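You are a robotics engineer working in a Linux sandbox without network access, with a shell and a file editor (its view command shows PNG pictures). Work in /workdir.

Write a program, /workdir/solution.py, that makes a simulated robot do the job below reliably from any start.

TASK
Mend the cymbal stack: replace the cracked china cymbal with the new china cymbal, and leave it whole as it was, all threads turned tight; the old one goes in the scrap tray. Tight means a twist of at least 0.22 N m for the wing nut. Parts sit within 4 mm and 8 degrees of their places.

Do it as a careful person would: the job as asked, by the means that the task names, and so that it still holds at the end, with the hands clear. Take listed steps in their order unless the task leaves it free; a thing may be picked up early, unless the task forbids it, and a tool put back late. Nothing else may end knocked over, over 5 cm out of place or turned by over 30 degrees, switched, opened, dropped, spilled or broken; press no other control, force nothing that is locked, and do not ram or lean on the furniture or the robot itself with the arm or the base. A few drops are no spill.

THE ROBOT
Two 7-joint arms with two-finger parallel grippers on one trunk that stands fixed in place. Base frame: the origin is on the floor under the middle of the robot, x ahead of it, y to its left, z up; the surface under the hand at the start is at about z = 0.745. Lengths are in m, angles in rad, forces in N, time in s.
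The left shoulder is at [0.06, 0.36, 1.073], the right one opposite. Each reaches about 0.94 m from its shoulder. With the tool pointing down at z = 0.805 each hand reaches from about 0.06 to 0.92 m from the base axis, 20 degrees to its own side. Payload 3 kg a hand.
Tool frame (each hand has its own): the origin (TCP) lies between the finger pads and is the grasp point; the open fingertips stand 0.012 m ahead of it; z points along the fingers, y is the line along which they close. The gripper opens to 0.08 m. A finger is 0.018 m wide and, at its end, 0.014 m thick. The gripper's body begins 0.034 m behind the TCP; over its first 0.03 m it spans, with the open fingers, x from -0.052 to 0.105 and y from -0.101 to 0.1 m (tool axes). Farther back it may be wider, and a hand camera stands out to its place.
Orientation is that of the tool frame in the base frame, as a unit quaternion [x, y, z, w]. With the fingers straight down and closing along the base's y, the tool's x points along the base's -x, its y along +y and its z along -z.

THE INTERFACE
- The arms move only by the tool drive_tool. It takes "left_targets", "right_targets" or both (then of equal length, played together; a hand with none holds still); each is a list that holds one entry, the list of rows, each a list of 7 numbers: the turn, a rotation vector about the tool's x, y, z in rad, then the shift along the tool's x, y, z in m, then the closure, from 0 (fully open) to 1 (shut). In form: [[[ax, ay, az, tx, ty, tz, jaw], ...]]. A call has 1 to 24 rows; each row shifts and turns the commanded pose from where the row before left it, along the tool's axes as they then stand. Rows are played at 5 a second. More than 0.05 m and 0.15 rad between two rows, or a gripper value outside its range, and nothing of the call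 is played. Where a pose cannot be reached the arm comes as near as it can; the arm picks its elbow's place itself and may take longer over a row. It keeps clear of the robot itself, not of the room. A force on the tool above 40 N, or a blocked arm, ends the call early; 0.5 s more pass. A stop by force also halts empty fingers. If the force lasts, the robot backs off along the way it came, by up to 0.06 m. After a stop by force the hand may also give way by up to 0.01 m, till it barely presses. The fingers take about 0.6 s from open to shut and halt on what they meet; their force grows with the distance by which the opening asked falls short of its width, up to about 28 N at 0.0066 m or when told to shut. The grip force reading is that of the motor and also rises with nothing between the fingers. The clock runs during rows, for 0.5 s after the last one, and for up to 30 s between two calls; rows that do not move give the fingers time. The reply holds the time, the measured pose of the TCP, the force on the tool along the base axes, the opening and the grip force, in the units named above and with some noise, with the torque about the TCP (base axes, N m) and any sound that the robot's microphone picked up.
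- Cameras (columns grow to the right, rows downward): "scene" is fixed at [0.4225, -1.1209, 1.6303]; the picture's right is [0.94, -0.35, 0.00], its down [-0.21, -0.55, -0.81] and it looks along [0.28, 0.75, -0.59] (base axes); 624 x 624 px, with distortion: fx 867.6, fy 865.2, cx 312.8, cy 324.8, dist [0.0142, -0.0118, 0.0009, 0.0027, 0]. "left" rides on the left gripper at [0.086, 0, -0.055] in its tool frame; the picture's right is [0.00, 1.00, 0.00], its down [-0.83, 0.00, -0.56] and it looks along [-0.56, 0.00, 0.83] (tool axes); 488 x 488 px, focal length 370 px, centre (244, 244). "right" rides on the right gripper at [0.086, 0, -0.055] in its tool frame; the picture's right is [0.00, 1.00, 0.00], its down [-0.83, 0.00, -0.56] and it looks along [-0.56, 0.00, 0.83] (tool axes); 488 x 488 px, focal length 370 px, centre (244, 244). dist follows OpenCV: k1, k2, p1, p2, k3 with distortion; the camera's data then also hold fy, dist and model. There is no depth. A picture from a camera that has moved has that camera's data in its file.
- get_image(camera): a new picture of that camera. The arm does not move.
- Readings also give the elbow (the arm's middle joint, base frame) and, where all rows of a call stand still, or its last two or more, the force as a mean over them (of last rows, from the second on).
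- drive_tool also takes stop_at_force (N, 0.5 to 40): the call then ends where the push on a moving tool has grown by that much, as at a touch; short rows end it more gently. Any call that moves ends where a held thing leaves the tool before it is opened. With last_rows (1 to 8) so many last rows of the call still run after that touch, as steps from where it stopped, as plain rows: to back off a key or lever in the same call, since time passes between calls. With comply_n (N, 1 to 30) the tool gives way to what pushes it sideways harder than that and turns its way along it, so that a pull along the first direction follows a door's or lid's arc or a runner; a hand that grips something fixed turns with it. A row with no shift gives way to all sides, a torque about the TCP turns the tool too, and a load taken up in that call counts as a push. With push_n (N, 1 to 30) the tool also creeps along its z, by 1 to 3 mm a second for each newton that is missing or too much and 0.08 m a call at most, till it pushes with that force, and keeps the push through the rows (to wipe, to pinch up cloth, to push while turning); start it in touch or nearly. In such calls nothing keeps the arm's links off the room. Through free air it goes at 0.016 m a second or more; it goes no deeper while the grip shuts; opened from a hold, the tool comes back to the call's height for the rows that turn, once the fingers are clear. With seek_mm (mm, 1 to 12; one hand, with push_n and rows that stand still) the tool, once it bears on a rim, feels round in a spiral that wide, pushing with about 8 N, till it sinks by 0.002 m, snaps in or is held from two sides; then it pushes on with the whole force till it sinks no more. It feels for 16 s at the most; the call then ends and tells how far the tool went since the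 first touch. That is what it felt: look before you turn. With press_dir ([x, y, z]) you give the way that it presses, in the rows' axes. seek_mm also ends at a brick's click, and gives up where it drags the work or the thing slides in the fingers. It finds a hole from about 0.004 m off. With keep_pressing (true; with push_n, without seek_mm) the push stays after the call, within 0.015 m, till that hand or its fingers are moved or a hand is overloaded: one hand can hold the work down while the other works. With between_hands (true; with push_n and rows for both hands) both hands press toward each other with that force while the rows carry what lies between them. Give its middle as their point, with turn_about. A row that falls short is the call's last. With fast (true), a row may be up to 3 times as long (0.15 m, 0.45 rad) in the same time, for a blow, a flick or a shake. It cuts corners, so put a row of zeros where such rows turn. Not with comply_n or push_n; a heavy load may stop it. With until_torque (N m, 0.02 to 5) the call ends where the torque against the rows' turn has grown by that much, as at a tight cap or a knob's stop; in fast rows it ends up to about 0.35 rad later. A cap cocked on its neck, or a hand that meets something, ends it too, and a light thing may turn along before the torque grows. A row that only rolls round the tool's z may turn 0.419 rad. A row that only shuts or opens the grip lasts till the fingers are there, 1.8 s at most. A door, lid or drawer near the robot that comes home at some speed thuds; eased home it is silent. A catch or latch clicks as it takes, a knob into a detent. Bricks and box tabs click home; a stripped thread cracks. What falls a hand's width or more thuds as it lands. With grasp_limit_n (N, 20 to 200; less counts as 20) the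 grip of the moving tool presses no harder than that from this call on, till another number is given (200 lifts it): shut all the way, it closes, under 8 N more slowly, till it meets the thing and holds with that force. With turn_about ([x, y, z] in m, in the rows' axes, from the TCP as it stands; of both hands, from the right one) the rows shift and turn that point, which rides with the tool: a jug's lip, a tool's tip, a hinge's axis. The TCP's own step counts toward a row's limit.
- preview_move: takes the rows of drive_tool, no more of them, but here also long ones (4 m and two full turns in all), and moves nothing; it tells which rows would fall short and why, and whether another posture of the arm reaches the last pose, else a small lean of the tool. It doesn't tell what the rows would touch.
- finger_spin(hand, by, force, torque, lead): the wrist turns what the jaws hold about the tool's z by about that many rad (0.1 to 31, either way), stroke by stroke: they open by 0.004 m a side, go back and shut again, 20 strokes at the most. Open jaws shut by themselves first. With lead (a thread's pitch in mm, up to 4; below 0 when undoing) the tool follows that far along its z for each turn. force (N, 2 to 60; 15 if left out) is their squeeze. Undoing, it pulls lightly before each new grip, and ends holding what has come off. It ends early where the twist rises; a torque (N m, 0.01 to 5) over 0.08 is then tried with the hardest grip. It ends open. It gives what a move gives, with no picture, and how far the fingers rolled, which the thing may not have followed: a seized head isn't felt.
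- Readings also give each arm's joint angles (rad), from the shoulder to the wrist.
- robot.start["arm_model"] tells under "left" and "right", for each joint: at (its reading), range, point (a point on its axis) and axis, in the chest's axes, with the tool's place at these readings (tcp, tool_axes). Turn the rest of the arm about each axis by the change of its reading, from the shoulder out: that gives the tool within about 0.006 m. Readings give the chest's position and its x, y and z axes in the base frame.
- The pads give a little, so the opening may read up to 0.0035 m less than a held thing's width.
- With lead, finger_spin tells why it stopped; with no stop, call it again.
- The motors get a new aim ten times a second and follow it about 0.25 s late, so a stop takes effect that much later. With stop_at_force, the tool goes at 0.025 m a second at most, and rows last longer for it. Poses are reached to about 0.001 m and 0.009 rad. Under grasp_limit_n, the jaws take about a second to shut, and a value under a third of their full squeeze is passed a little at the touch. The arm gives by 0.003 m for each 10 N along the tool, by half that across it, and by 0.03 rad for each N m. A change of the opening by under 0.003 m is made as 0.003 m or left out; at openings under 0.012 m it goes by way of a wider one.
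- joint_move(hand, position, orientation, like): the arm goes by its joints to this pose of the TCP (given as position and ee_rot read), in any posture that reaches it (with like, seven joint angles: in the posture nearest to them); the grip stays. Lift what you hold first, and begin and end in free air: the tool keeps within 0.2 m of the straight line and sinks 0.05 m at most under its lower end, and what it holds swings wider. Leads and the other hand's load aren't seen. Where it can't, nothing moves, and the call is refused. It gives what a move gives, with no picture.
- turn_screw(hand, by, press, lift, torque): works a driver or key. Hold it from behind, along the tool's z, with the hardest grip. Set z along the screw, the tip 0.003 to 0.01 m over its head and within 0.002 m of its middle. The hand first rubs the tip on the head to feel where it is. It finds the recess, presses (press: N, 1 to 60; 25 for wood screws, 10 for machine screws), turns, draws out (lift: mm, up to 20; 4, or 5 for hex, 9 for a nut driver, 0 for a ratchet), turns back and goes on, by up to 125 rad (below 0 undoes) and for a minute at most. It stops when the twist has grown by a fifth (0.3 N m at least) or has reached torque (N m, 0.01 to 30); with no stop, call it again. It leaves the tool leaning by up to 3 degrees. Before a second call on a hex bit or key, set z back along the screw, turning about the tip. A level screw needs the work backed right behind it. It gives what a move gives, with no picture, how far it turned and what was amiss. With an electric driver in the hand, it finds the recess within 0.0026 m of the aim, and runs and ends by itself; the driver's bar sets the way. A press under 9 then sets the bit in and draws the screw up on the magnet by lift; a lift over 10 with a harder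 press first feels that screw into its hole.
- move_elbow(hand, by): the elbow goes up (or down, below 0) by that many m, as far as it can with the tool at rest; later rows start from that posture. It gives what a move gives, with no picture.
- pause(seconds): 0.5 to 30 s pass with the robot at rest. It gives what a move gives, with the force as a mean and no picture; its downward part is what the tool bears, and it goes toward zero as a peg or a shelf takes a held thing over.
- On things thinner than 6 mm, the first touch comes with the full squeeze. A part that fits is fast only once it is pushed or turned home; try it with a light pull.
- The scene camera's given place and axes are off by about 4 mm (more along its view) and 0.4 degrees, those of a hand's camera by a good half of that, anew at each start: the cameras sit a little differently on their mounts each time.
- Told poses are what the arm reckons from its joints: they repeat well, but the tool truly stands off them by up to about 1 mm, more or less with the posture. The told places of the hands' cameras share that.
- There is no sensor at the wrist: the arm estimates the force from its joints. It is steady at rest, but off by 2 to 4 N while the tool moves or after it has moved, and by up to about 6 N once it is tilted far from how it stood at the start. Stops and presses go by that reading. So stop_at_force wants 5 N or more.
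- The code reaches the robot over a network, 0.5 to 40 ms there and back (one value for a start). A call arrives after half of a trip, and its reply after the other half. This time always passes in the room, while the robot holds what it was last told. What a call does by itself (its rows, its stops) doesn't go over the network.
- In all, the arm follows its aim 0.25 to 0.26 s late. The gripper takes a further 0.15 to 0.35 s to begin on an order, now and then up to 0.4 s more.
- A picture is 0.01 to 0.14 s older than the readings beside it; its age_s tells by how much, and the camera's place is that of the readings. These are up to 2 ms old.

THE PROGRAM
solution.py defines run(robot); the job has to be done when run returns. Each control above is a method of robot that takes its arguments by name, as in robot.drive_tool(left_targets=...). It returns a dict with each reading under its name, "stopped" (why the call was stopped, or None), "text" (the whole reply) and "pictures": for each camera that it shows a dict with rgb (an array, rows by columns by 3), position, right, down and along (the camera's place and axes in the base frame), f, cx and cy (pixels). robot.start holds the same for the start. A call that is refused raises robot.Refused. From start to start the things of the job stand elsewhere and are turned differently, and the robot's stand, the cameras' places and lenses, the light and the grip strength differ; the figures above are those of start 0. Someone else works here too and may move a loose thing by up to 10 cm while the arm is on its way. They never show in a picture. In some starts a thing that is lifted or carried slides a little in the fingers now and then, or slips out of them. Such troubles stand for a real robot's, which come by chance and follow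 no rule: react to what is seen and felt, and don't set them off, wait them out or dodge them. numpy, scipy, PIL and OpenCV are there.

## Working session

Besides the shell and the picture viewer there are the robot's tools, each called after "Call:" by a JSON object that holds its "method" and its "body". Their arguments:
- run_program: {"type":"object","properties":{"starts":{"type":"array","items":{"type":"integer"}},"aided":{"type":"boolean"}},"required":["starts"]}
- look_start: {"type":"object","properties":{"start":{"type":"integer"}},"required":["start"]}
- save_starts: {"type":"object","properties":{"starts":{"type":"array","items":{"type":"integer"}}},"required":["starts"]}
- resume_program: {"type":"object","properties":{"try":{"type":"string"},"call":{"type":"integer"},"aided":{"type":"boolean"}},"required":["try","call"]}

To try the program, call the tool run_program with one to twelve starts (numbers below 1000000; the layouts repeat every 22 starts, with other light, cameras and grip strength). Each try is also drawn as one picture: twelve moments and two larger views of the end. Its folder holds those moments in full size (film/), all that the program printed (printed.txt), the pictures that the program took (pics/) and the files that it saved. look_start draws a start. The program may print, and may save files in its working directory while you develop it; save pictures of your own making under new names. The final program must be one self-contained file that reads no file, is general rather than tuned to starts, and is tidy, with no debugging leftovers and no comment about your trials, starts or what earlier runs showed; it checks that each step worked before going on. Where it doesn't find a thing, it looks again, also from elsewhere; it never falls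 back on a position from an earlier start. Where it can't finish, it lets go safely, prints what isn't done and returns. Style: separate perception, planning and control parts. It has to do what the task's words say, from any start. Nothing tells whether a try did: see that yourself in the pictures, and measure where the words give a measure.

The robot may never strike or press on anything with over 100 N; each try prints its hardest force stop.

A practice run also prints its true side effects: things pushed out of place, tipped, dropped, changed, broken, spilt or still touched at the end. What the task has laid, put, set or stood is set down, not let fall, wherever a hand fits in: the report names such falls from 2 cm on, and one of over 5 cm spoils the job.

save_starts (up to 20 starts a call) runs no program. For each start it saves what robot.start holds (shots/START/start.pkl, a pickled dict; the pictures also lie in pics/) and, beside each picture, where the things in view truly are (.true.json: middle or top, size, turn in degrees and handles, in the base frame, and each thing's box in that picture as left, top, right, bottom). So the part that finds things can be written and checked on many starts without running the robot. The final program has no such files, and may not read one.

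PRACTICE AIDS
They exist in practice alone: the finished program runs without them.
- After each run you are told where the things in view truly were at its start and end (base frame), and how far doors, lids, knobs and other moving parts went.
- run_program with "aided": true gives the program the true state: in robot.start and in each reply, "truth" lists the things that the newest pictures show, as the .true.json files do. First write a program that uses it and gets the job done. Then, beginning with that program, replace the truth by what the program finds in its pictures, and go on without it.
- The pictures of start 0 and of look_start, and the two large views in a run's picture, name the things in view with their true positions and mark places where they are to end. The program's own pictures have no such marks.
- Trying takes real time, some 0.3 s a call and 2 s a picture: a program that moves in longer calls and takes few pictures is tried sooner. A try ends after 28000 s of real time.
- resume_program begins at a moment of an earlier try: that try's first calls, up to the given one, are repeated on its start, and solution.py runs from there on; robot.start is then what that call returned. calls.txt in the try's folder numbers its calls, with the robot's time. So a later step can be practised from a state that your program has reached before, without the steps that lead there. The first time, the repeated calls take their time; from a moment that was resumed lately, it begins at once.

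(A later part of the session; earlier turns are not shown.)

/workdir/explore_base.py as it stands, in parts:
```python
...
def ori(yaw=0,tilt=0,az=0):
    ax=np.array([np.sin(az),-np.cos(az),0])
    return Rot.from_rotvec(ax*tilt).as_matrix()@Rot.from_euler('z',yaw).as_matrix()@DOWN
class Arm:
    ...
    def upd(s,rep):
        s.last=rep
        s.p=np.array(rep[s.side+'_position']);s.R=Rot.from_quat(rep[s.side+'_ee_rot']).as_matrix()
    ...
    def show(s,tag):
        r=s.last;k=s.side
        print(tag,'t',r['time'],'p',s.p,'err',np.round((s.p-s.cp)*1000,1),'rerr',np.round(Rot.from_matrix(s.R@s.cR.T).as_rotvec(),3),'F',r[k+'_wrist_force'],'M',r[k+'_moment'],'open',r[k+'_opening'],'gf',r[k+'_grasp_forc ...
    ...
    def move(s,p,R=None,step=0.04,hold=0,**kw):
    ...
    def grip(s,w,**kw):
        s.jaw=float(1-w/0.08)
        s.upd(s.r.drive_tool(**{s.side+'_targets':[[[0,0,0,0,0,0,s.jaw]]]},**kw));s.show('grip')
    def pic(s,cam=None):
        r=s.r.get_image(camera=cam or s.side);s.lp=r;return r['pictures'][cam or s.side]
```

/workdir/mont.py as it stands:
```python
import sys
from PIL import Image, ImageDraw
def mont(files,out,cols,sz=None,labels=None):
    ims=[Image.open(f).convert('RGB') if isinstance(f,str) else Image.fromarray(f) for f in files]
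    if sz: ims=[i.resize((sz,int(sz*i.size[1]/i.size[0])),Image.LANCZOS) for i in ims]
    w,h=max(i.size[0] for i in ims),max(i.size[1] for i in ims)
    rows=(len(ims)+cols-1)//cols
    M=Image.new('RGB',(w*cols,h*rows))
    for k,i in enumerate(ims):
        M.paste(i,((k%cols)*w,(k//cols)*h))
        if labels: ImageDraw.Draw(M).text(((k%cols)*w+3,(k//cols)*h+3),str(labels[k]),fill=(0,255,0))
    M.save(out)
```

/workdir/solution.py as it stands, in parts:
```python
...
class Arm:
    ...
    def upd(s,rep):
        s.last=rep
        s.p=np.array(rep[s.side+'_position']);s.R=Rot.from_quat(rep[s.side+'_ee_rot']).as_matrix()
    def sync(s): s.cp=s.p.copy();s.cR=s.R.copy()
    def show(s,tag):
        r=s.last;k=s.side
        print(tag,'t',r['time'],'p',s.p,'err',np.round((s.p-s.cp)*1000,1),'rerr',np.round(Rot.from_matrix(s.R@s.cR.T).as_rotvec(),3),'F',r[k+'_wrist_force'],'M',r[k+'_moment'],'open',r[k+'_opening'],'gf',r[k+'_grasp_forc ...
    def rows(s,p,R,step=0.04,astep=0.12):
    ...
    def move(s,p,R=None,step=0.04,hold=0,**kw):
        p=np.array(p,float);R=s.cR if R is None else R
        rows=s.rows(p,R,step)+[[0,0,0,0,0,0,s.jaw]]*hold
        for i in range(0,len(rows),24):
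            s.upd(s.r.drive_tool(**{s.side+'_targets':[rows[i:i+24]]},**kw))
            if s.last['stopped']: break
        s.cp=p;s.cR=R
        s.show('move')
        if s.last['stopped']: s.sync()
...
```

View /workdir/m1.png

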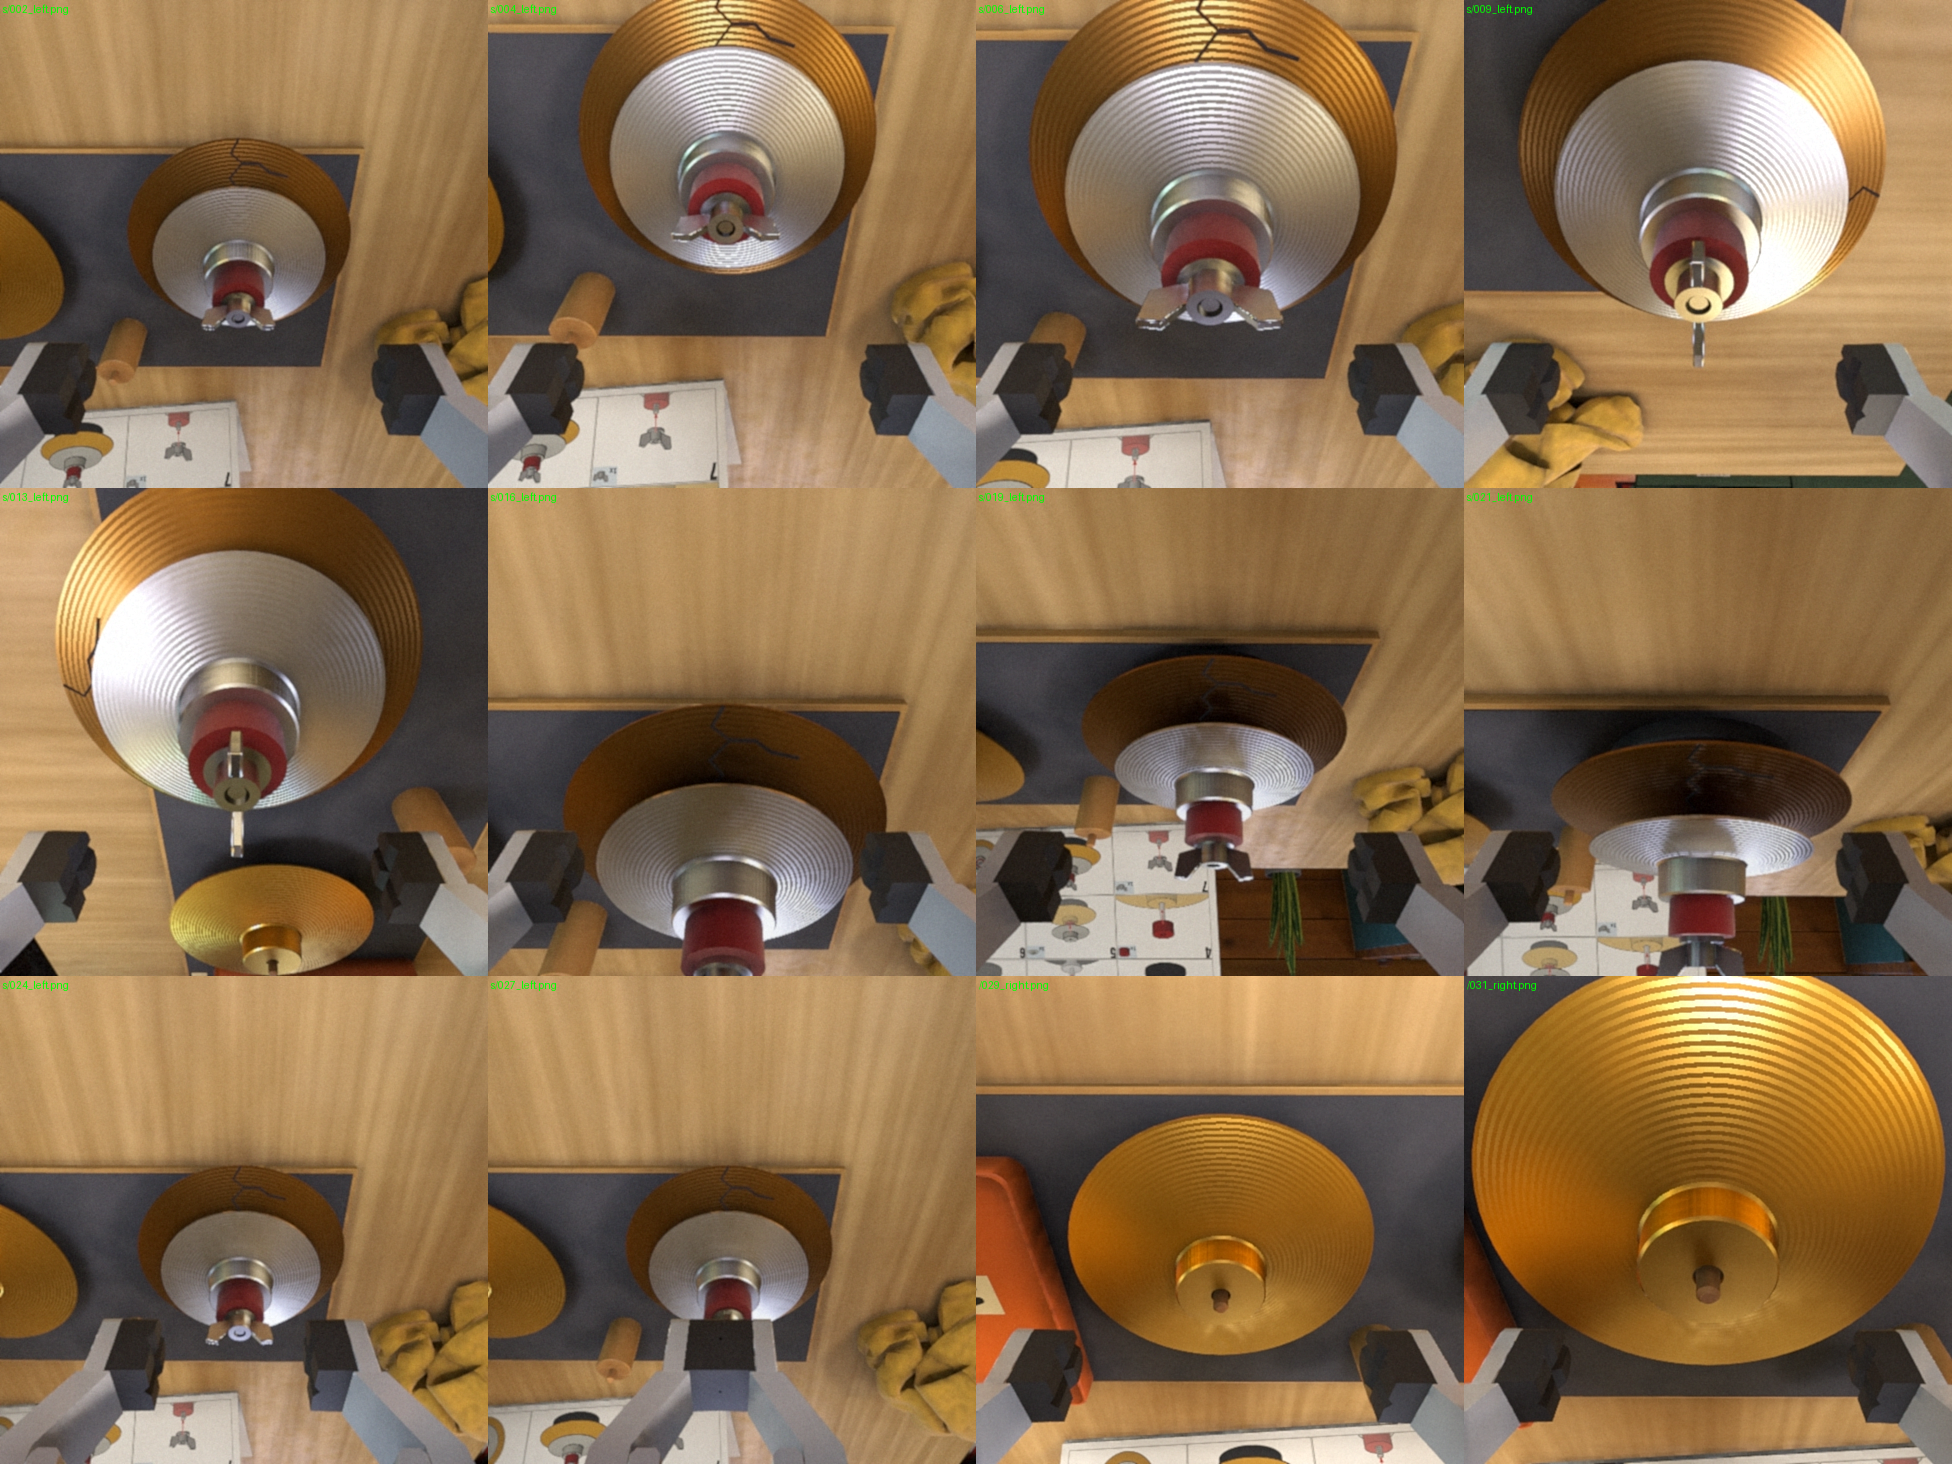

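```bash
cd /workdir; cat > dev.py <<'E'
import json, numpy as np, cv2
from PIL import Image
from mont import mont
def load(path):
    path=path.replace('.png','')
    d=json.load(open(path+'.json'))
    d={k:(np.array(v,float) if isinstance(v,list) else v) for k,v in d.items()}
    d['rgb']=np.array(Image.open(path+'.png').convert('RGB'))
    return d
def proj(c,P):
    q=np.atleast_2d(P)-c['position']
    z=q@c['along']
    return np.stack([c['cx']+c['f']*(q@c['right'])/z,c['cy']+c['f']*(q@c['down'])/z],-1)
def back(c,uv,z):
    d=c['along']+c['right']*(uv[0]-c['cx'])/c['f']+c['down']*(uv[1]-c['cy'])/c['f']
    return c['position']+d*(z-c['position'][2])/d[2]
def crop(path,x0,y0,w,h,k):
    im=Image.open(path).convert('RGB').crop((x0,y0,x0+w,y0+h)).resize((w*k,h*k),Image.BICUBIC)
    a=np.array(im)
    for x in range((x0//20+1)*20,x0+w,20):
        X=int((x-x0+.5)*k);cv2.line(a,(X,0),(X,8),(0,255,0),1);cv2.putText(a,str(x),(X-10,20),0,0.35,(0,255,0),1)
    for y in range((y0//20+1)*20,y0+h,20):
        Y=int((y-y0+.5)*k);cv2.line(a,(0,Y),(8,Y),(0,255,0),1);cv2.putText(a,str(y),(10,Y+4),0,0.35,(0,255,0),1)
    return a
E
python3 -c "
from dev import *
p='runs/004_start1/pics/'
mont([crop(p+'006_left.png',150,160,180,180,3),crop(p+'009_left.png',150,190,180,180,3),crop(p+'019_left.png',150,230,180,180,3),crop(p+'021_left.png',150,308,180,180,3),crop(p+'024_left.png',50,308,180,180,3),crop(p+'031_right.png',150,190,180,180,3)],'m1.png',3)"
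```

```text
(no output)
```

View /workdir/m1.png

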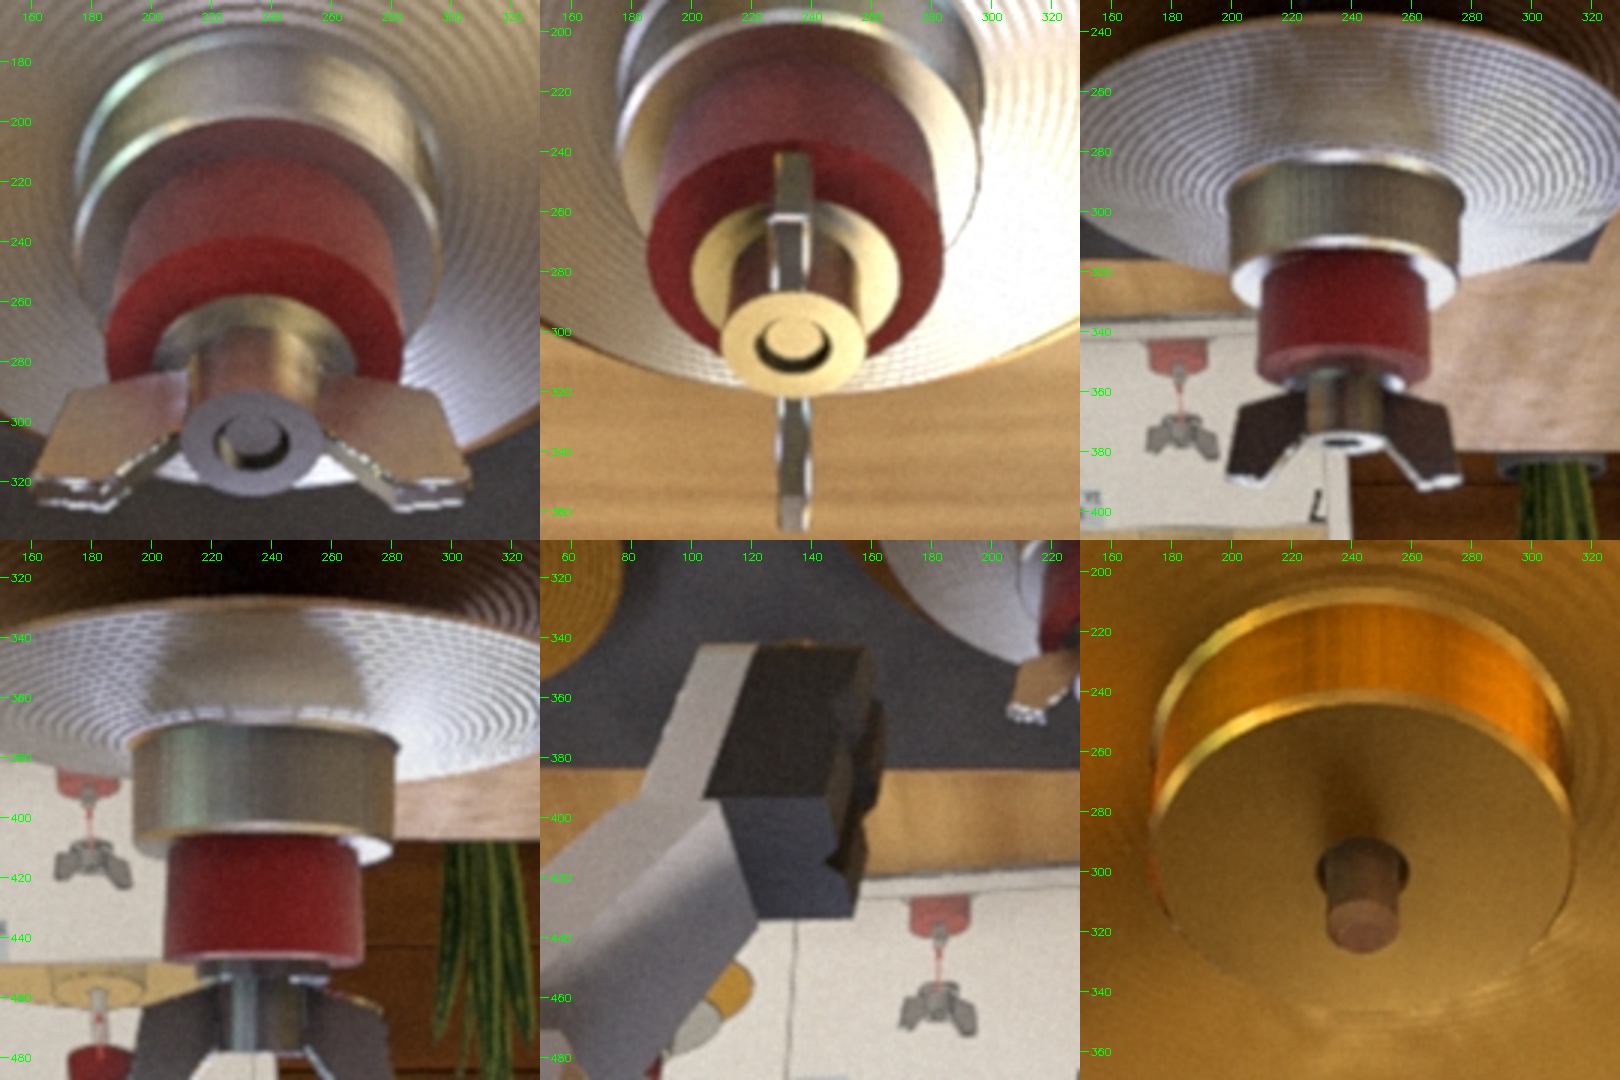

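```bash
cd /workdir; cat explore_base.py > solution.py; cat >> solution.py <<'E'
def extra(r):
    return [l for l in r['text'].split('\n') if not l.startswith(('left_','right_','chest','time'))]
def run(robot):
    L=Arm(robot,'left');R=Arm(robot,'right')
    c=np.array([0.785,0.095,0])
    L.move([0.785,0.095,0.92],ori(0));L.grip(0.06)
    L.move([0.785,0.095,0.871],ori(0));L.pic()
    L.grip(0.0);L.pic()
    for i in range(6):
        r=robot.finger_spin(hand='left',by=-12.56,force=20,lead=-1.25);L.upd(r);L.show('spin');print(extra(r),r['left_joint angles'],[k for k in r if not k.startswith(('left_','right_'))]);L.pic()
        print([t for t in L.lp['truth'] if t['name'] in('wing nut','table cymbal stand')])
        if r['left_opening']<0.048 : break
E
```

```text
(no output)
```

Call:
{"method": "run_program", "body": {"starts": [1], "aided": true}}

```text
start 1: the program ran to its end; ended at 218 s after 14 calls; force stops 0; side effects: cs nut is still touched; picture: runs/005_start1/film.png
truly, at the start (base frame, m): cymbal felt middle [0.785, 0.095, 0.845], turned -90.0 degrees; new china cymbal middle [0.81, -0.15, 0.796], turned -90.0 degrees; small bell cymbal middle [0.785, 0.095, 0.823], turned -90.0 degrees; wing nut middle [0.785, 0.095, 0.865], turned -90.0 degrees; cracked china cymbal middle [0.785, 0.095, 0.801], turned -90.0 degrees; scrap top [0.865, -0.377, 0.758], turned -90.0 degrees; cymbal kit board middle [0.85, -0.15, 0.783], turned -90.0 degrees; scrap tray middle [0.865, -0.377, 0.766], turned -90.0 degrees
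truly, at the end (base frame, m): cymbal felt middle [0.785, 0.095, 0.845], turned -90.0 degrees; new china cymbal middle [0.81, -0.15, 0.796], turned -90.0 degrees; small bell cymbal middle [0.785, 0.095, 0.823], turned -90.0 degrees; wing nut middle [0.785, 0.095, 0.879], turned 179.0 degrees; cracked china cymbal middle [0.785, 0.095, 0.801], turned -90.0 degrees; scrap top [0.865, -0.377, 0.758], turned -90.0 degrees; table cymbal stand middle [0.785, 0.095, 0.81], turned -90.0 degrees; cymbal kit board middle [0.85, -0.15, 0.783], turned -90.0 degrees; yellow band t-shirt middle [0.962, 0.358, 0.78], its own corners (two of the hem, then the upper outer ends) [[1.004, 0.384, 0.746], [0.964, 0.347, 0.746], [0.849, 0.385, 0.746], [0.932, 0.394, 0.746]], the middle of its top edge [0.93, 0.379, 0.803], 16% lying open; scrap tray middle [0.865, -0.377, 0.766], turned -90.0 degrees; cymbal stack leaflet middle [1.178, -0.109, 0.878], turned -83.0 degrees
0.042, 1.086, 0.365] ['stopped', 'text', 'time', 'chest position', 'chest axes', 'fingers rolled', 'strokes', 'truth', 'pictures']
[{'name': 'wing nut', 'centre': [0.785, 0.095, 0.868], 'size': [0.046, 0.023, 0.022], 'yaw': -90.0, 'tilt': 0, 'foot_top_z': [0.857, 0.879]}, {'name': 'table cymbal stand', 'centre': [0.785, 0.095, 0.81], 'size': [0.124, 0.124, 0.113], 'yaw': -90.0, 'tilt': 0, 'foot_top_z': [0.754, 0.867]}]
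spin t 133.9 p [0.7852 0.0948 0.8758] err [ 0.2 -0.2  4.8] rerr [-0.006 -0.008 -0.008] F [0.6, 0.5, 0.1] M [-0.12, 0.16, -0.07] open 0.0679 gf 0.0 stop None pics []
['fingers rolled: -12.566', 'strokes: 6'] [0.33, 0.949, 0.033, 1.112, -0.028, 1.073, 0.354] ['stopped', 'text', 'time', 'chest position', 'chest axes', 'fingers rolled', 'strokes', 'truth', 'pictures']
[{'name': 'wing nut', 'centre': [0.785, 0.095, 0.87], 'size': [0.046, 0.023, 0.022], 'yaw': -91.0, 'tilt': 0, 'foot_top_z': [0.859, 0.881]}, {'name': 'table cymbal stand', 'centre': [0.785, 0.095, 0.81], 'size': [0.124, 0.124, 0.113], 'yaw': -90.0, 'tilt': 0, 'foot_top_z': [0.754, 0.867]}]
spin t 198.0 p [0.7853 0.0948 0.8789] err [ 0.3 -0.2  7.9] rerr [ 0.01  -0.008 -0.006] F [1.0, -1.4, -0.7] M [0.23, 0.11, -0.1] open 0.0679 gf 0.1 stop None pics []
['fingers rolled: -12.566', 'strokes: 6'] [0.34, 0.948, 0.019, 1.105, -0.031, 1.086, 0.361] ['stopped', 'text', 'time', 'chest position', 'chest axes', 'fingers rolled', 'strokes', 'truth', 'pictures']
[{'name': 'wing nut', 'centre': [0.785, 0.095, 0.873], 'size': [0.046, 0.023, 0.022], 'yaw': -91.0, 'tilt': 0, 'foot_top_z': [0.862, 0.884]}, {'name': 'table cymbal stand', 'centre': [0.785, 0.095, 0.81], 'size': [0.124, 0.124, 0.113], 'yaw': -90.0, 'tilt': 0, 'foot_top_z': [0.754, 0.867]}]
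spin t 217.8 p [0.7853 0.095  0.8854] err [ 0.3  0.  14.4] rerr [-0.002 -0.013  1.568] F [-1.3, -0.7, -0.6] M [-0.08, -0.41, -0.14] open 0.0447 gf 17.5 stop it has come off its thread and is still held pics []
['fingers rolled: -4.712', 'strokes: 3', 'stopped: it has come off its thread and is still held'] [0.496, 0.953, -0.234, 1.103, 0.202, 1.101, 1.836] ['stopped', 'text', 'time', 'chest position', 'chest axes', 'fingers rolled', 'strokes', 'truth', 'pictures']
[{'name': 'wing nut', 'centre': [0.785, 0.095, 0.879], 'size': [0.046, 0.023, 0.022], 'yaw': 179.0, 'tilt': 1, 'foot_top_z': [0.867, 0.89]}, {'name': 'table cymbal stand', 'centre': [0.785, 0.095, 0.81], 'size': [0.124, 0.124, 0.113], 'yaw': -90.0, 'tilt': 0, 'foot_top_z': [0.754, 0.867]}]
```

```bash
cd /workdir; head -8 runs/005_start1/printed.txt | cut -c1-300; python3 -c "
from mont import *
import glob
f=sorted(glob.glob('runs/005_start1/pics/*.png'))[3:]
mont(f,'m1.png',3,None,[x[-14:] for x in f])"; cat runs/005_start1/calls.txt | cut -c1-200
```

```text
move t 2.7 p [0.7848 0.094  0.92  ] err [-0.2 -1.   0. ] rerr [ 0.     0.002 -0.002] F [1.4, -1.3, 0.6] M [0.14, 0.23, -0.13] open 0.0801 gf 0.1 stop None pics []
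grip t 3.7 p [0.7845 0.0944 0.9207] err [-0.5 -0.6  0.7] rerr [0. 0. 0.] F [1.4, -0.8, 0.8] M [-0.04, 0.22, -0.16] open 0.0601 gf 0.1 stop None pics []
move t 4.8 p [0.785  0.0953 0.8717] err [0.  0.3 0.7] rerr [0.    0.002 0.   ] F [-0.1, -0.6, 0.2] M [0.15, -0.2, -0.03] open 0.0601 gf 0.0 stop None pics []
grip t 6.5 p [0.7849 0.0948 0.8712] err [-0.1 -0.2  0.2] rerr [ 0.     0.002 -0.002] F [0.2, -0.6, 0.5] M [0.16, -0.07, 0.0] open 0.0447 gf 23.2 stop None pics []
spin t 69.7 p [0.786  0.0948 0.8735] err [ 1.  -0.2  2.5] rerr [-0.002 -0.002 -0.004] F [-0.3, 0.2, 1.6] M [-0.06, 0.03, -0.05] open 0.0679 gf 0.0 stop None pics []
['fingers rolled: -12.566', 'strokes: 6'] [0.321, 0.963, 0.047, 1.093, -0.042, 1.086, 0.365] ['stopped', 'text', 'time', 'chest position', 'chest axes', 'fingers rolled', 'strokes', 'truth', 'pictures']
[{'name': 'wing nut', 'centre': [0.785, 0.095, 0.868], 'size': [0.046, 0.023, 0.022], 'yaw': -90.0, 'tilt': 0, 'foot_top_z': [0.857, 0.879]}, {'name': 'table cymbal stand', 'centre': [0.785, 0.095, 0.81], 'size': [0.124, 0.124, 0.113], 'yaw': -90.0, 'tilt': 0, 'foot_top_z': [0.754, 0.867]}]
spin t 133.9 p [0.7852 0.0948 0.8758] err [ 0.2 -0.2  4.8] rerr [-0.006 -0.008 -0.008] F [0.6, 0.5, 0.1] M [-0.12, 0.16, -0.07] open 0.0679 gf 0.0 stop None pics []
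1 2.7 s drive_tool
2 3.7 s drive_tool
3 4.8 s drive_tool
4 4.8 s get_image
5 6.5 s drive_tool
6 6.5 s get_image
7 69.7 s finger_spin
8 69.7 s get_image
9 133.9 s finger_spin
10 134.0 s get_image
11 198.0 s finger_spin
12 198.1 s get_image
13 217.8 s finger_spin
14 217.8 s get_image
```

View /workdir/m1.png

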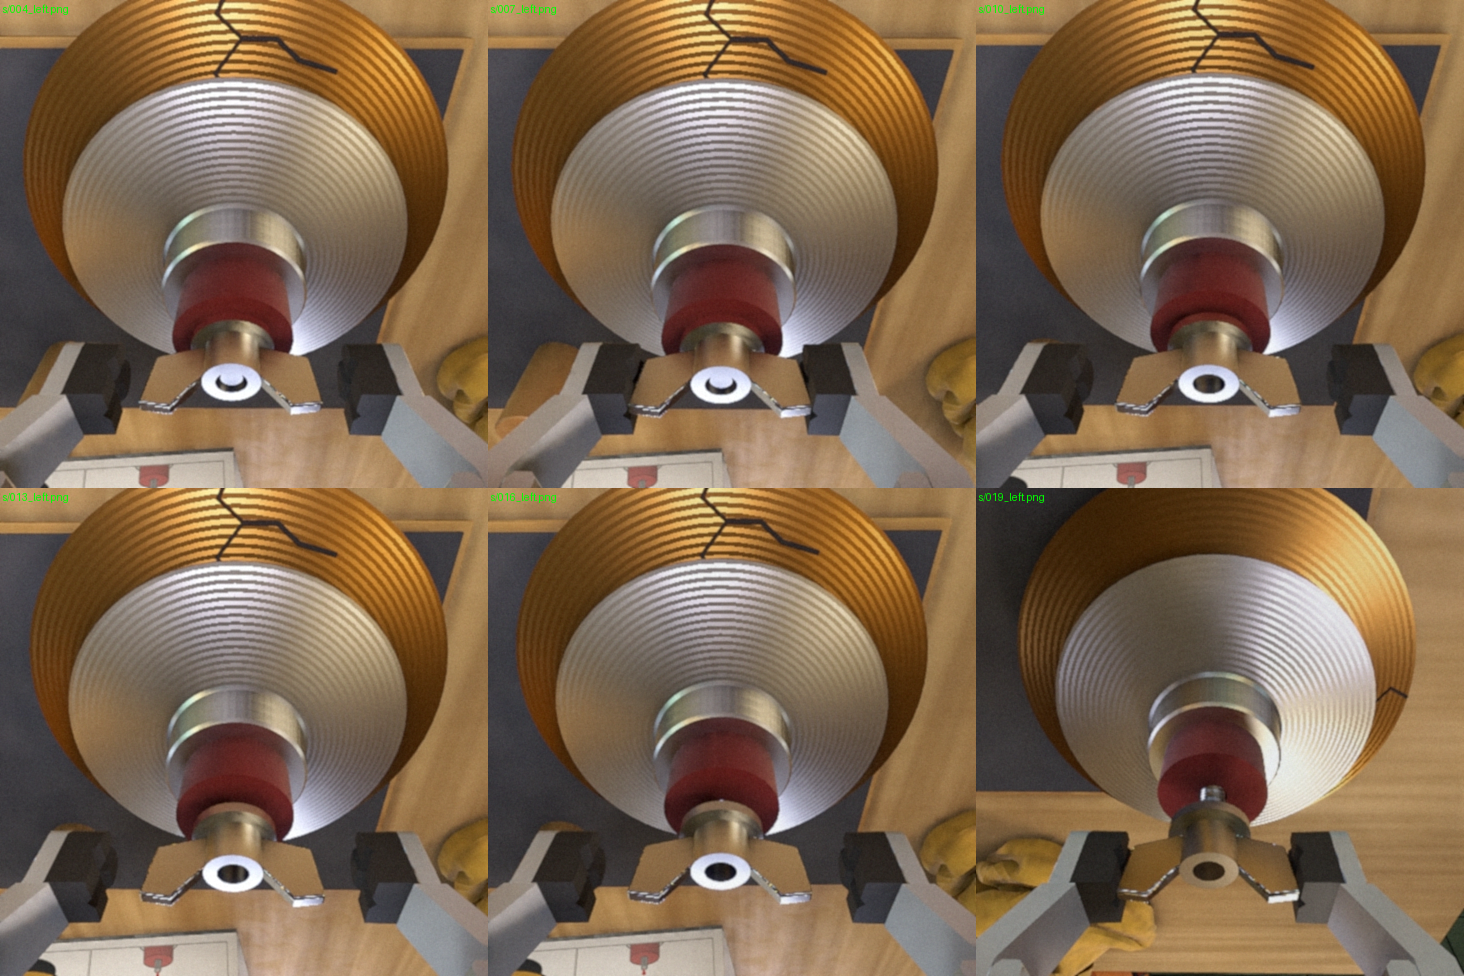

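```bash
cd /workdir; cat >> dev.py <<'E'
def truth(s):
    seen={}
    for c in ['scene','left','right']:
        for t in json.load(open(f'shots/{s}/pics/000_{c}.true.json'))['things']:
            seen[t['name']]=t
    return seen
def projd(c,P):
    q=np.atleast_2d(P)-c['position']
    z=q@c['along'];x=(q@c['right'])/z;y=(q@c['down'])/z
    if 'dist' in c:
        k1,k2,p1,p2,k3=c['dist'];r2=x*x+y*y;g=1+k1*r2+k2*r2*r2+k3*r2**3
        x,y=x*g+2*p1*x*y+p2*(r2+2*x*x),y*g+p1*(r2+2*y*y)+2*p2*x*y
    return np.stack([c['cx']+c['f']*x,c['cy']+c.get('fy',c['f'])*y],-1)
def top(c,x0,x1,y0,y1,z,res):
    xs=np.arange(x1,x0,-res);ys=np.arange(y1,y0,-res)
    X,Y=np.meshgrid(xs,ys,indexing='ij')
    uv=projd(c,np.stack([X.ravel(),Y.ravel(),np.full(X.size,z)],1)).reshape(*X.shape,2).astype(np.float32)
    return cv2.remap(c['rgb'],uv[...,0],uv[...,1],cv2.INTER_LINEAR)
E
python3 -c "
from dev import *
ims=[]
for s in [9,22,13,4,7,2]:
    S=truth(s)['wing nut']['centre']
    a=top(load(f'shots/{s}/pics/000_scene'),S[0]-.5,S[0]+.6,S[1]-1.0,S[1]+.6,0.745,0.0025)
    for i in range(0,a.shape[0],40): a[i,::4]=(0,255,0)
    for i in range(0,a.shape[1],40): a[::4,i]=(0,255,0)
    cv2.circle(a,(240,240),3,(0,0,255),-1)
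    ims.append(a)
mont(ims,'m1.png',3)"
```

```text
(no output)
```

View /workdir/m1.png

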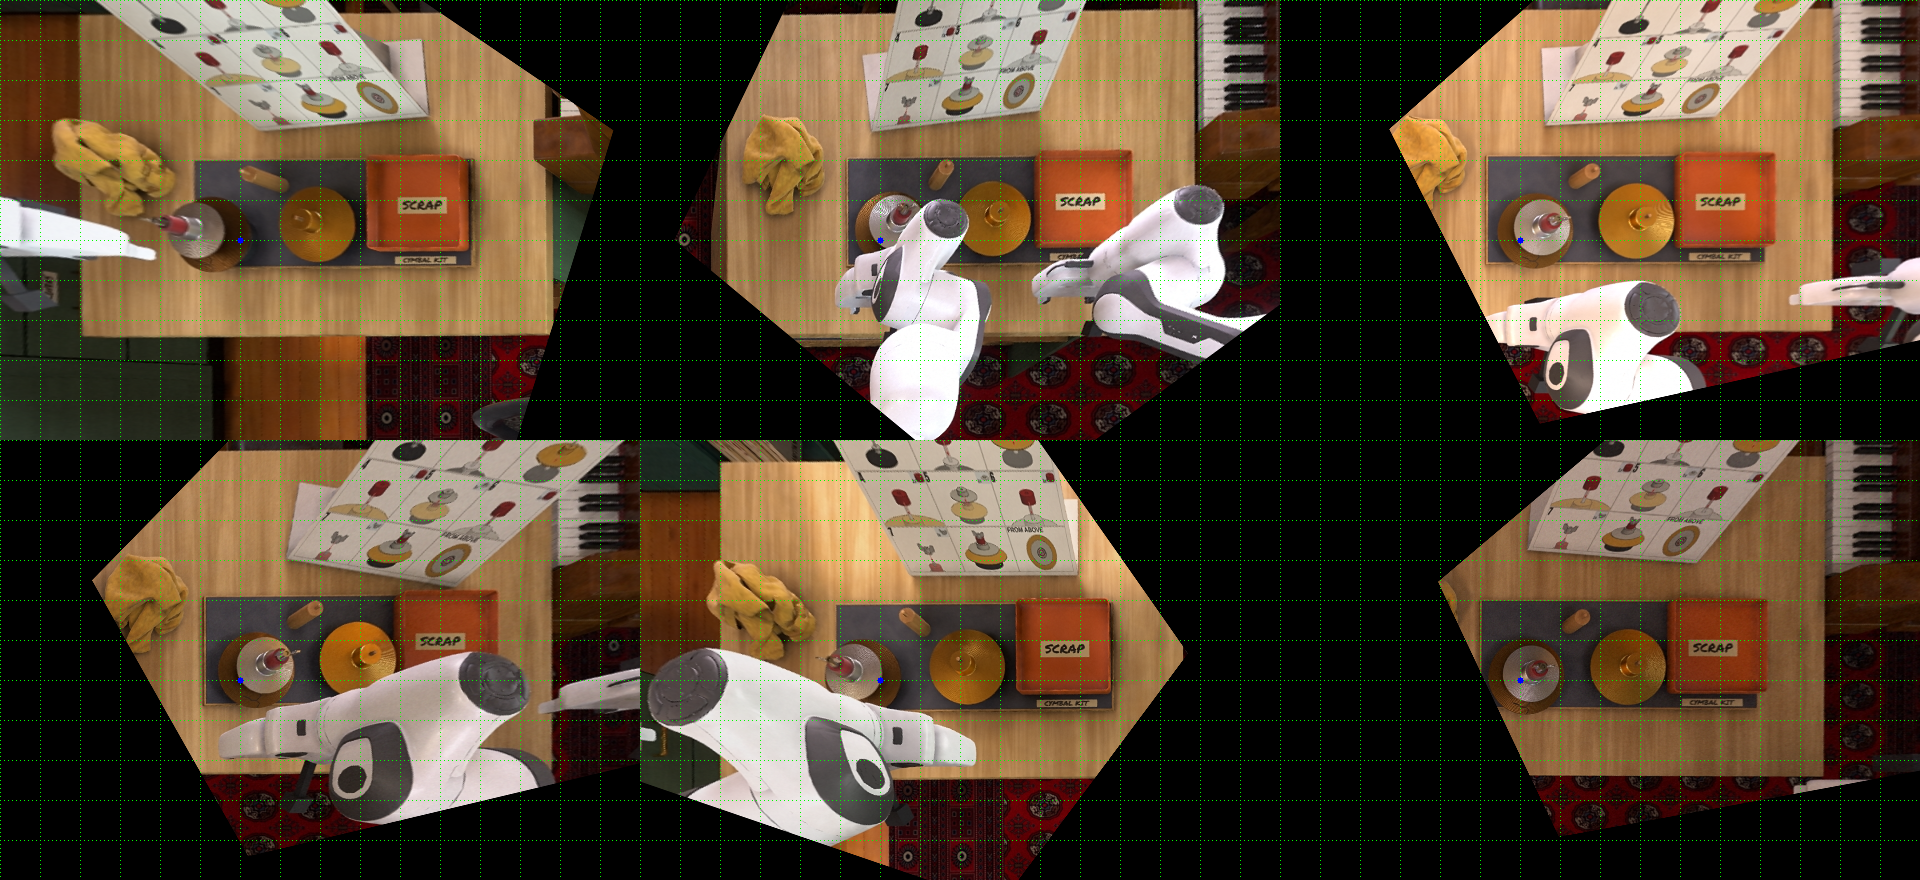

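```bash
cd /workdir; cat > aided1.py <<'E'
import numpy as np, pickle, os
from scipy.spatial.transform import Rotation as Rot
np.set_printoptions(precision=4,suppress=True)
DOWN=np.array([[-1.,0,0],[0,1,0],[0,0,-1]])
def ori(yaw=0,tilt=0,az=0):
    ax=np.array([np.sin(az),-np.cos(az),0])
    return Rot.from_rotvec(ax*tilt).as_matrix()@Rot.from_euler('z',yaw).as_matrix()@DOWN
def extra(r):
    return [l for l in r['text'].split('\n') if not l.startswith(('left_','right_','chest','time','left joints','right joints'))]
class Arm:
    def __init__(s,robot,side):
        s.r=robot;s.side=side;s.upd(robot.start);s.jaw=0.;s.goal=s.R
    def upd(s,rep):
        s.last=rep
        s.p=np.array(rep[s.side+'_position']);s.R=Rot.from_quat(rep[s.side+'_ee_rot']).as_matrix();s.w=rep[s.side+'_opening']
    def show(s,tag):
        r=s.last;k=s.side
        print(k[0],tag,r['time'],s.p,'F',r[k+'_wrist_force'],'M',r[k+'_moment'],'w',r[k+'_opening'],r[k+'_grasp_force'],extra(r))
    def rows(s,p,R,step=0.04,astep=0.12):
        rv=Rot.from_matrix(s.R.T@R).as_rotvec()
        n=int(max(1,np.ceil(np.linalg.norm(p-s.p)/step),np.ceil(np.linalg.norm(rv)/astep)))
        rows=[];Rk=s.R
        for i in range(n):
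            rows.append([*(rv/n),*(Rk.T@(p-s.p)/n),s.jaw]);Rk=Rk@Rot.from_rotvec(rv/n).as_matrix()
        return [[float(v) for v in r] for r in rows]
    def drive(s,rows,**kw):
        s.upd(s.r.drive_tool(**{s.side+'_targets':[rows]},**kw))
    def move(s,p,R=None,step=0.03,hold=1,**kw):
        p=np.array(p,float);R=s.goal if R is None else R;s.goal=R
        rows=s.rows(p,R,step)+[[0,0,0,0,0,0,s.jaw]]*hold
        for i in range(0,len(rows),24):
            s.drive(rows[i:i+24],**kw)
            if s.last['stopped']: break
        s.show('move '+str(np.round((s.p-p)*1000,1)))
        return s.last['stopped']
    def z(s,z,xy=None,**kw):
        xy=s.p[:2] if xy is None else xy
        return s.move([*xy,z],**kw)
    def grip(s,w,**kw):
        s.jaw=float(1-w/0.08)
        s.drive([[0,0,0,0,0,0,s.jaw]],**kw);s.show('grip')
    def pic(s,cam=None):
        r=s.r.get_image(camera=cam or s.side);s.truth=r.get('truth',[])
        print('   TRUTH',[(t['name'],t.get('centre'),t.get('tilt'),t.get('yaw')) for t in s.truth if 'centre' in t and any(k in t['name'] for k in('felt','nut','bell','china'))])
        return r['pictures'][cam or s.side]
    def find(s,name,near):
        s.pic()
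        c=[t for t in s.truth if name in t['name'] and 'centre' in t]
        return min(c,key=lambda t:np.linalg.norm(np.array(t['centre'])[:len(near)]-near))
TABLE=0.745
def run(robot):
    L=Arm(robot,'left');R=Arm(robot,'right')
    T={t['name']:t for t in robot.start['truth']}
    S=np.array(T['wing nut']['centre'][:2])
    H=S+[-0.165,-0.12]
    park={'nut':S+[-0.15,0.08],'f1':S+[-0.13,0.17],'f2':S+[-0.03,0.22],'bell':S+[-0.13,0.30]}
    R.move([0.55,-0.35,1.0],ori(0))
    L.move([*S,0.92],ori(0));L.pic();L.grip(0.06)
    L.z(0.871,S);L.grip(0.0)
    for i in range(6):
        r=robot.finger_spin(hand='left',by=-31,force=20,lead=-1.25);L.upd(r);L.show('spin')
        if r['left_opening']<0.048 : break
    L.z(0.90,R=L.R);L.pic();L.move([*S,0.90],ori(0));L.pic()
    def put(A,xy,z,R=None,w=0.07,up=0.05):
        A.move([*xy,A.p[2]],R);A.z(z+0.012,xy);A.pic();A.z(z-0.008,xy,step=0.004,stop_at_force=6);A.grip(w);A.z(z+up,xy);A.pic()
    put(L,park['nut'],TABLE+0.017)
    def take(A,xy,z,name,clear,R=None):
        A.z(max(A.p[2],0.90));A.move([*xy,max(A.p[2],0.90)],R);A.z(z+0.05,xy);t=A.find(name,xy if name!='felt' else [*xy,z]);xy=t['centre'][:2]
        A.move([*xy,z+0.03]);A.z(z,xy);A.grip(0);A.pic();A.z(clear,xy,step=0.01);A.pic()
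    take(L,S,0.851,'felt',0.895);put(L,park['f1'],TABLE+0.015)
    take(L,S,0.835,'bell',0.905);put(L,park['bell'],TABLE+0.025)
    take(L,S,0.831,'felt',0.895);put(L,park['f2'],TABLE+0.015)
    take(L,S,0.815,'cracked',0.91);put(L,H,TABLE+0.029)
    L.z(0.92);L.move([*S,0.92]);L.pic();L.move([S[0]-0.1,S[1]+0.2,0.95]);L.pic()
    tl=0.38
    take(R,H,TABLE+0.032,'cracked',0.87,ori(0,tl))
    tray=S+[0.08,-0.472]
    R.move([H[0],-0.3,0.87]);put(R,tray,0.758+0.032)
    N=S+[0.025,-0.245]
    az=np.arctan2(N[1]+0.36,N[0]-0.06)
    take(R,N,0.813,'new china',0.87,ori(az,tl,az));put(R,H,TABLE+0.032)
    R.z(0.95);R.move([0.55,-0.35,1.0],ori(0))
    def mount(z,clear):
        L.move([*S,clear]);L.pic();L.z(z-0.005,S,step=0.004,stop_at_force=6);L.pic();L.grip(0.07);L.z(0.92);L.pic()
    take(L,H,TABLE+0.029,'new china',0.91);mount(0.815,0.91)
    take(L,park['f2'],TABLE+0.015,'felt',0.895);mount(0.831,0.895)
    take(L,park['bell'],TABLE+0.025,'bell',0.905);mount(0.835,0.905)
    take(L,park['f1'],TABLE+0.015,'felt',0.895);mount(0.851,0.895)
    take(L,park['nut'],TABLE+0.017,'nut',0.895)
    L.move([*S,0.895]);L.pic();L.z(0.872,S,step=0.004,stop_at_force=6);L.pic()
    for i in range(6):
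        r=robot.finger_spin(hand='left',by=31,force=20,lead=1.25,torque=0.35);L.upd(r);L.show('spin');L.pic()
        if r['stopped']: break
    L.z(0.95,R=L.R);L.pic()
E
cp aided1.py solution.py
```

```text
(no output)
```

Call:
{"method": "run_program", "body": {"starts": [2], "aided": true}}

```text
start 2: the program crashed; ended at 423 s after 186 calls; force stops 6, the hardest at 113 N; side effects: cs nut on the floor; cs stand was pushed out of place; cs stand is still touched; picture: runs/006_start2/film.png
truly, at the start (base frame, m): cymbal felt middle [0.835, 0.195, 0.845], turned -90.0 degrees; new china cymbal middle [0.86, -0.05, 0.796], turned -90.0 degrees; small bell cymbal middle [0.835, 0.195, 0.823], turned -90.0 degrees; wing nut middle [0.835, 0.195, 0.865], turned -90.0 degrees; cracked china cymbal middle [0.835, 0.195, 0.801], turned -90.0 degrees; scrap top [0.915, -0.277, 0.758], turned -90.0 degrees
truly, at the end (base frame, m): 
53], 180, 121.0), ('new china cymbal', [0.835, 0.195, 0.769], 0, -90.0), ('small bell cymbal', [0.692, 0.495, 0.767], 8, -107.0), ('wing nut', [0.554, -0.014, 0.013], 111, -19.0), ('cracked china cymbal', [0.712, 0.338, 0.792], 0, -113.0)]
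l move [-1.4 -0.7 -1.4] 407.3 [0.6906 0.4933 0.9036] F [0.3, -0.2, 0.0] M [0.23, 0.16, 0.01] w 0.0502 43.2 ['stops so far: 5, the hardest at 64 N']
   TRUTH []
l move [-0.1 -1.1 -1.3] 410.5 [0.8349 0.1939 0.9037] F [0.8, -0.3, -1.3] M [0.28, 0.24, 0.07] w 0.0502 43.4 ['stops so far: 5, the hardest at 64 N']
   TRUTH []
l move [-0.2  0.7 -1.1] 415.0 [0.8348 0.1957 0.8289] F [1.7, -0.3, -0.3] M [0.14, 0.25, 0.24] w 0.0502 43.4 ['stops so far: 5, the hardest at 64 N']
   TRUTH []
l grip 416.2 [0.8349 0.1957 0.8291] F [1.6, -0.5, 0.7] M [0.2, 0.28, 0.17] w 0.0702 0.0 ['stops so far: 5, the hardest at 64 N']
l move [ 0.1  0.1 -0.5] 417.7 [0.835  0.1958 0.9195] F [0.6, -0.7, -0.3] M [0.25, 0.18, 0.19] w 0.0702 0.0 ['stops so far: 5, the hardest at 64 N']
   TRUTH []
l move [0.  0.  0.1] 418.6 [0.835  0.1958 0.9196] F [0.6, -0.5, 0.1] M [0.24, 0.19, 0.17] w 0.0702 0.2 ['stops so far: 5, the hardest at 64 N']
l move [ 0.   0.8 -0.2] 421.0 [0.705  0.3658 0.9194] F [0.9, 0.4, 0.2] M [0.14, 0.11, 0.16] w 0.0702 0.1 ['stops so far: 5, the hardest at 64 N']
l move [ 0.5 -0.8 13.7] 422.5 [0.7055 0.3642 0.8237] F [0.6, -0.6, 2.8] M [0.16, 0.18, 0.08] w 0.0702 0.0 ['stops so far: 6, the hardest at 113 N', 'stopped in row 5 (left hand): the force on the tool passed its limit at 113 N (the readings are from after the stop); the commanded pose is now the measured one']
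   TRUTH []
Traceback (most recent call last):
  File "solution.py", line 88, in run
    take(L,park['f1'],TABLE+0.015,'felt',0.895);mount(0.851,0.895)
    ~~~~^^^^^^^^^^^^^^^^^^^^^^^^^^^^^^^^^^^^^^^
  File "solution.py", line 68, in take
    A.z(max(A.p[2],0.90));A.move([*xy,max(A.p[2],0.90)],R);A.z(z+0.05,xy);t=A.find(name,xy if name!='felt' else [*xy,z]);xy=t['centre'][:2]
                                                                            ~~~~~~^^^^^^^^^^^^^^^^^^^^^^^^^^^^^^^^^^^^^^
  File "solution.py", line 49, in find
    return min(c,key=lambda t:np.linalg.norm(np.array(t['centre'])[:len(near)]-near))
ValueError: min() iterable argument is empty
```

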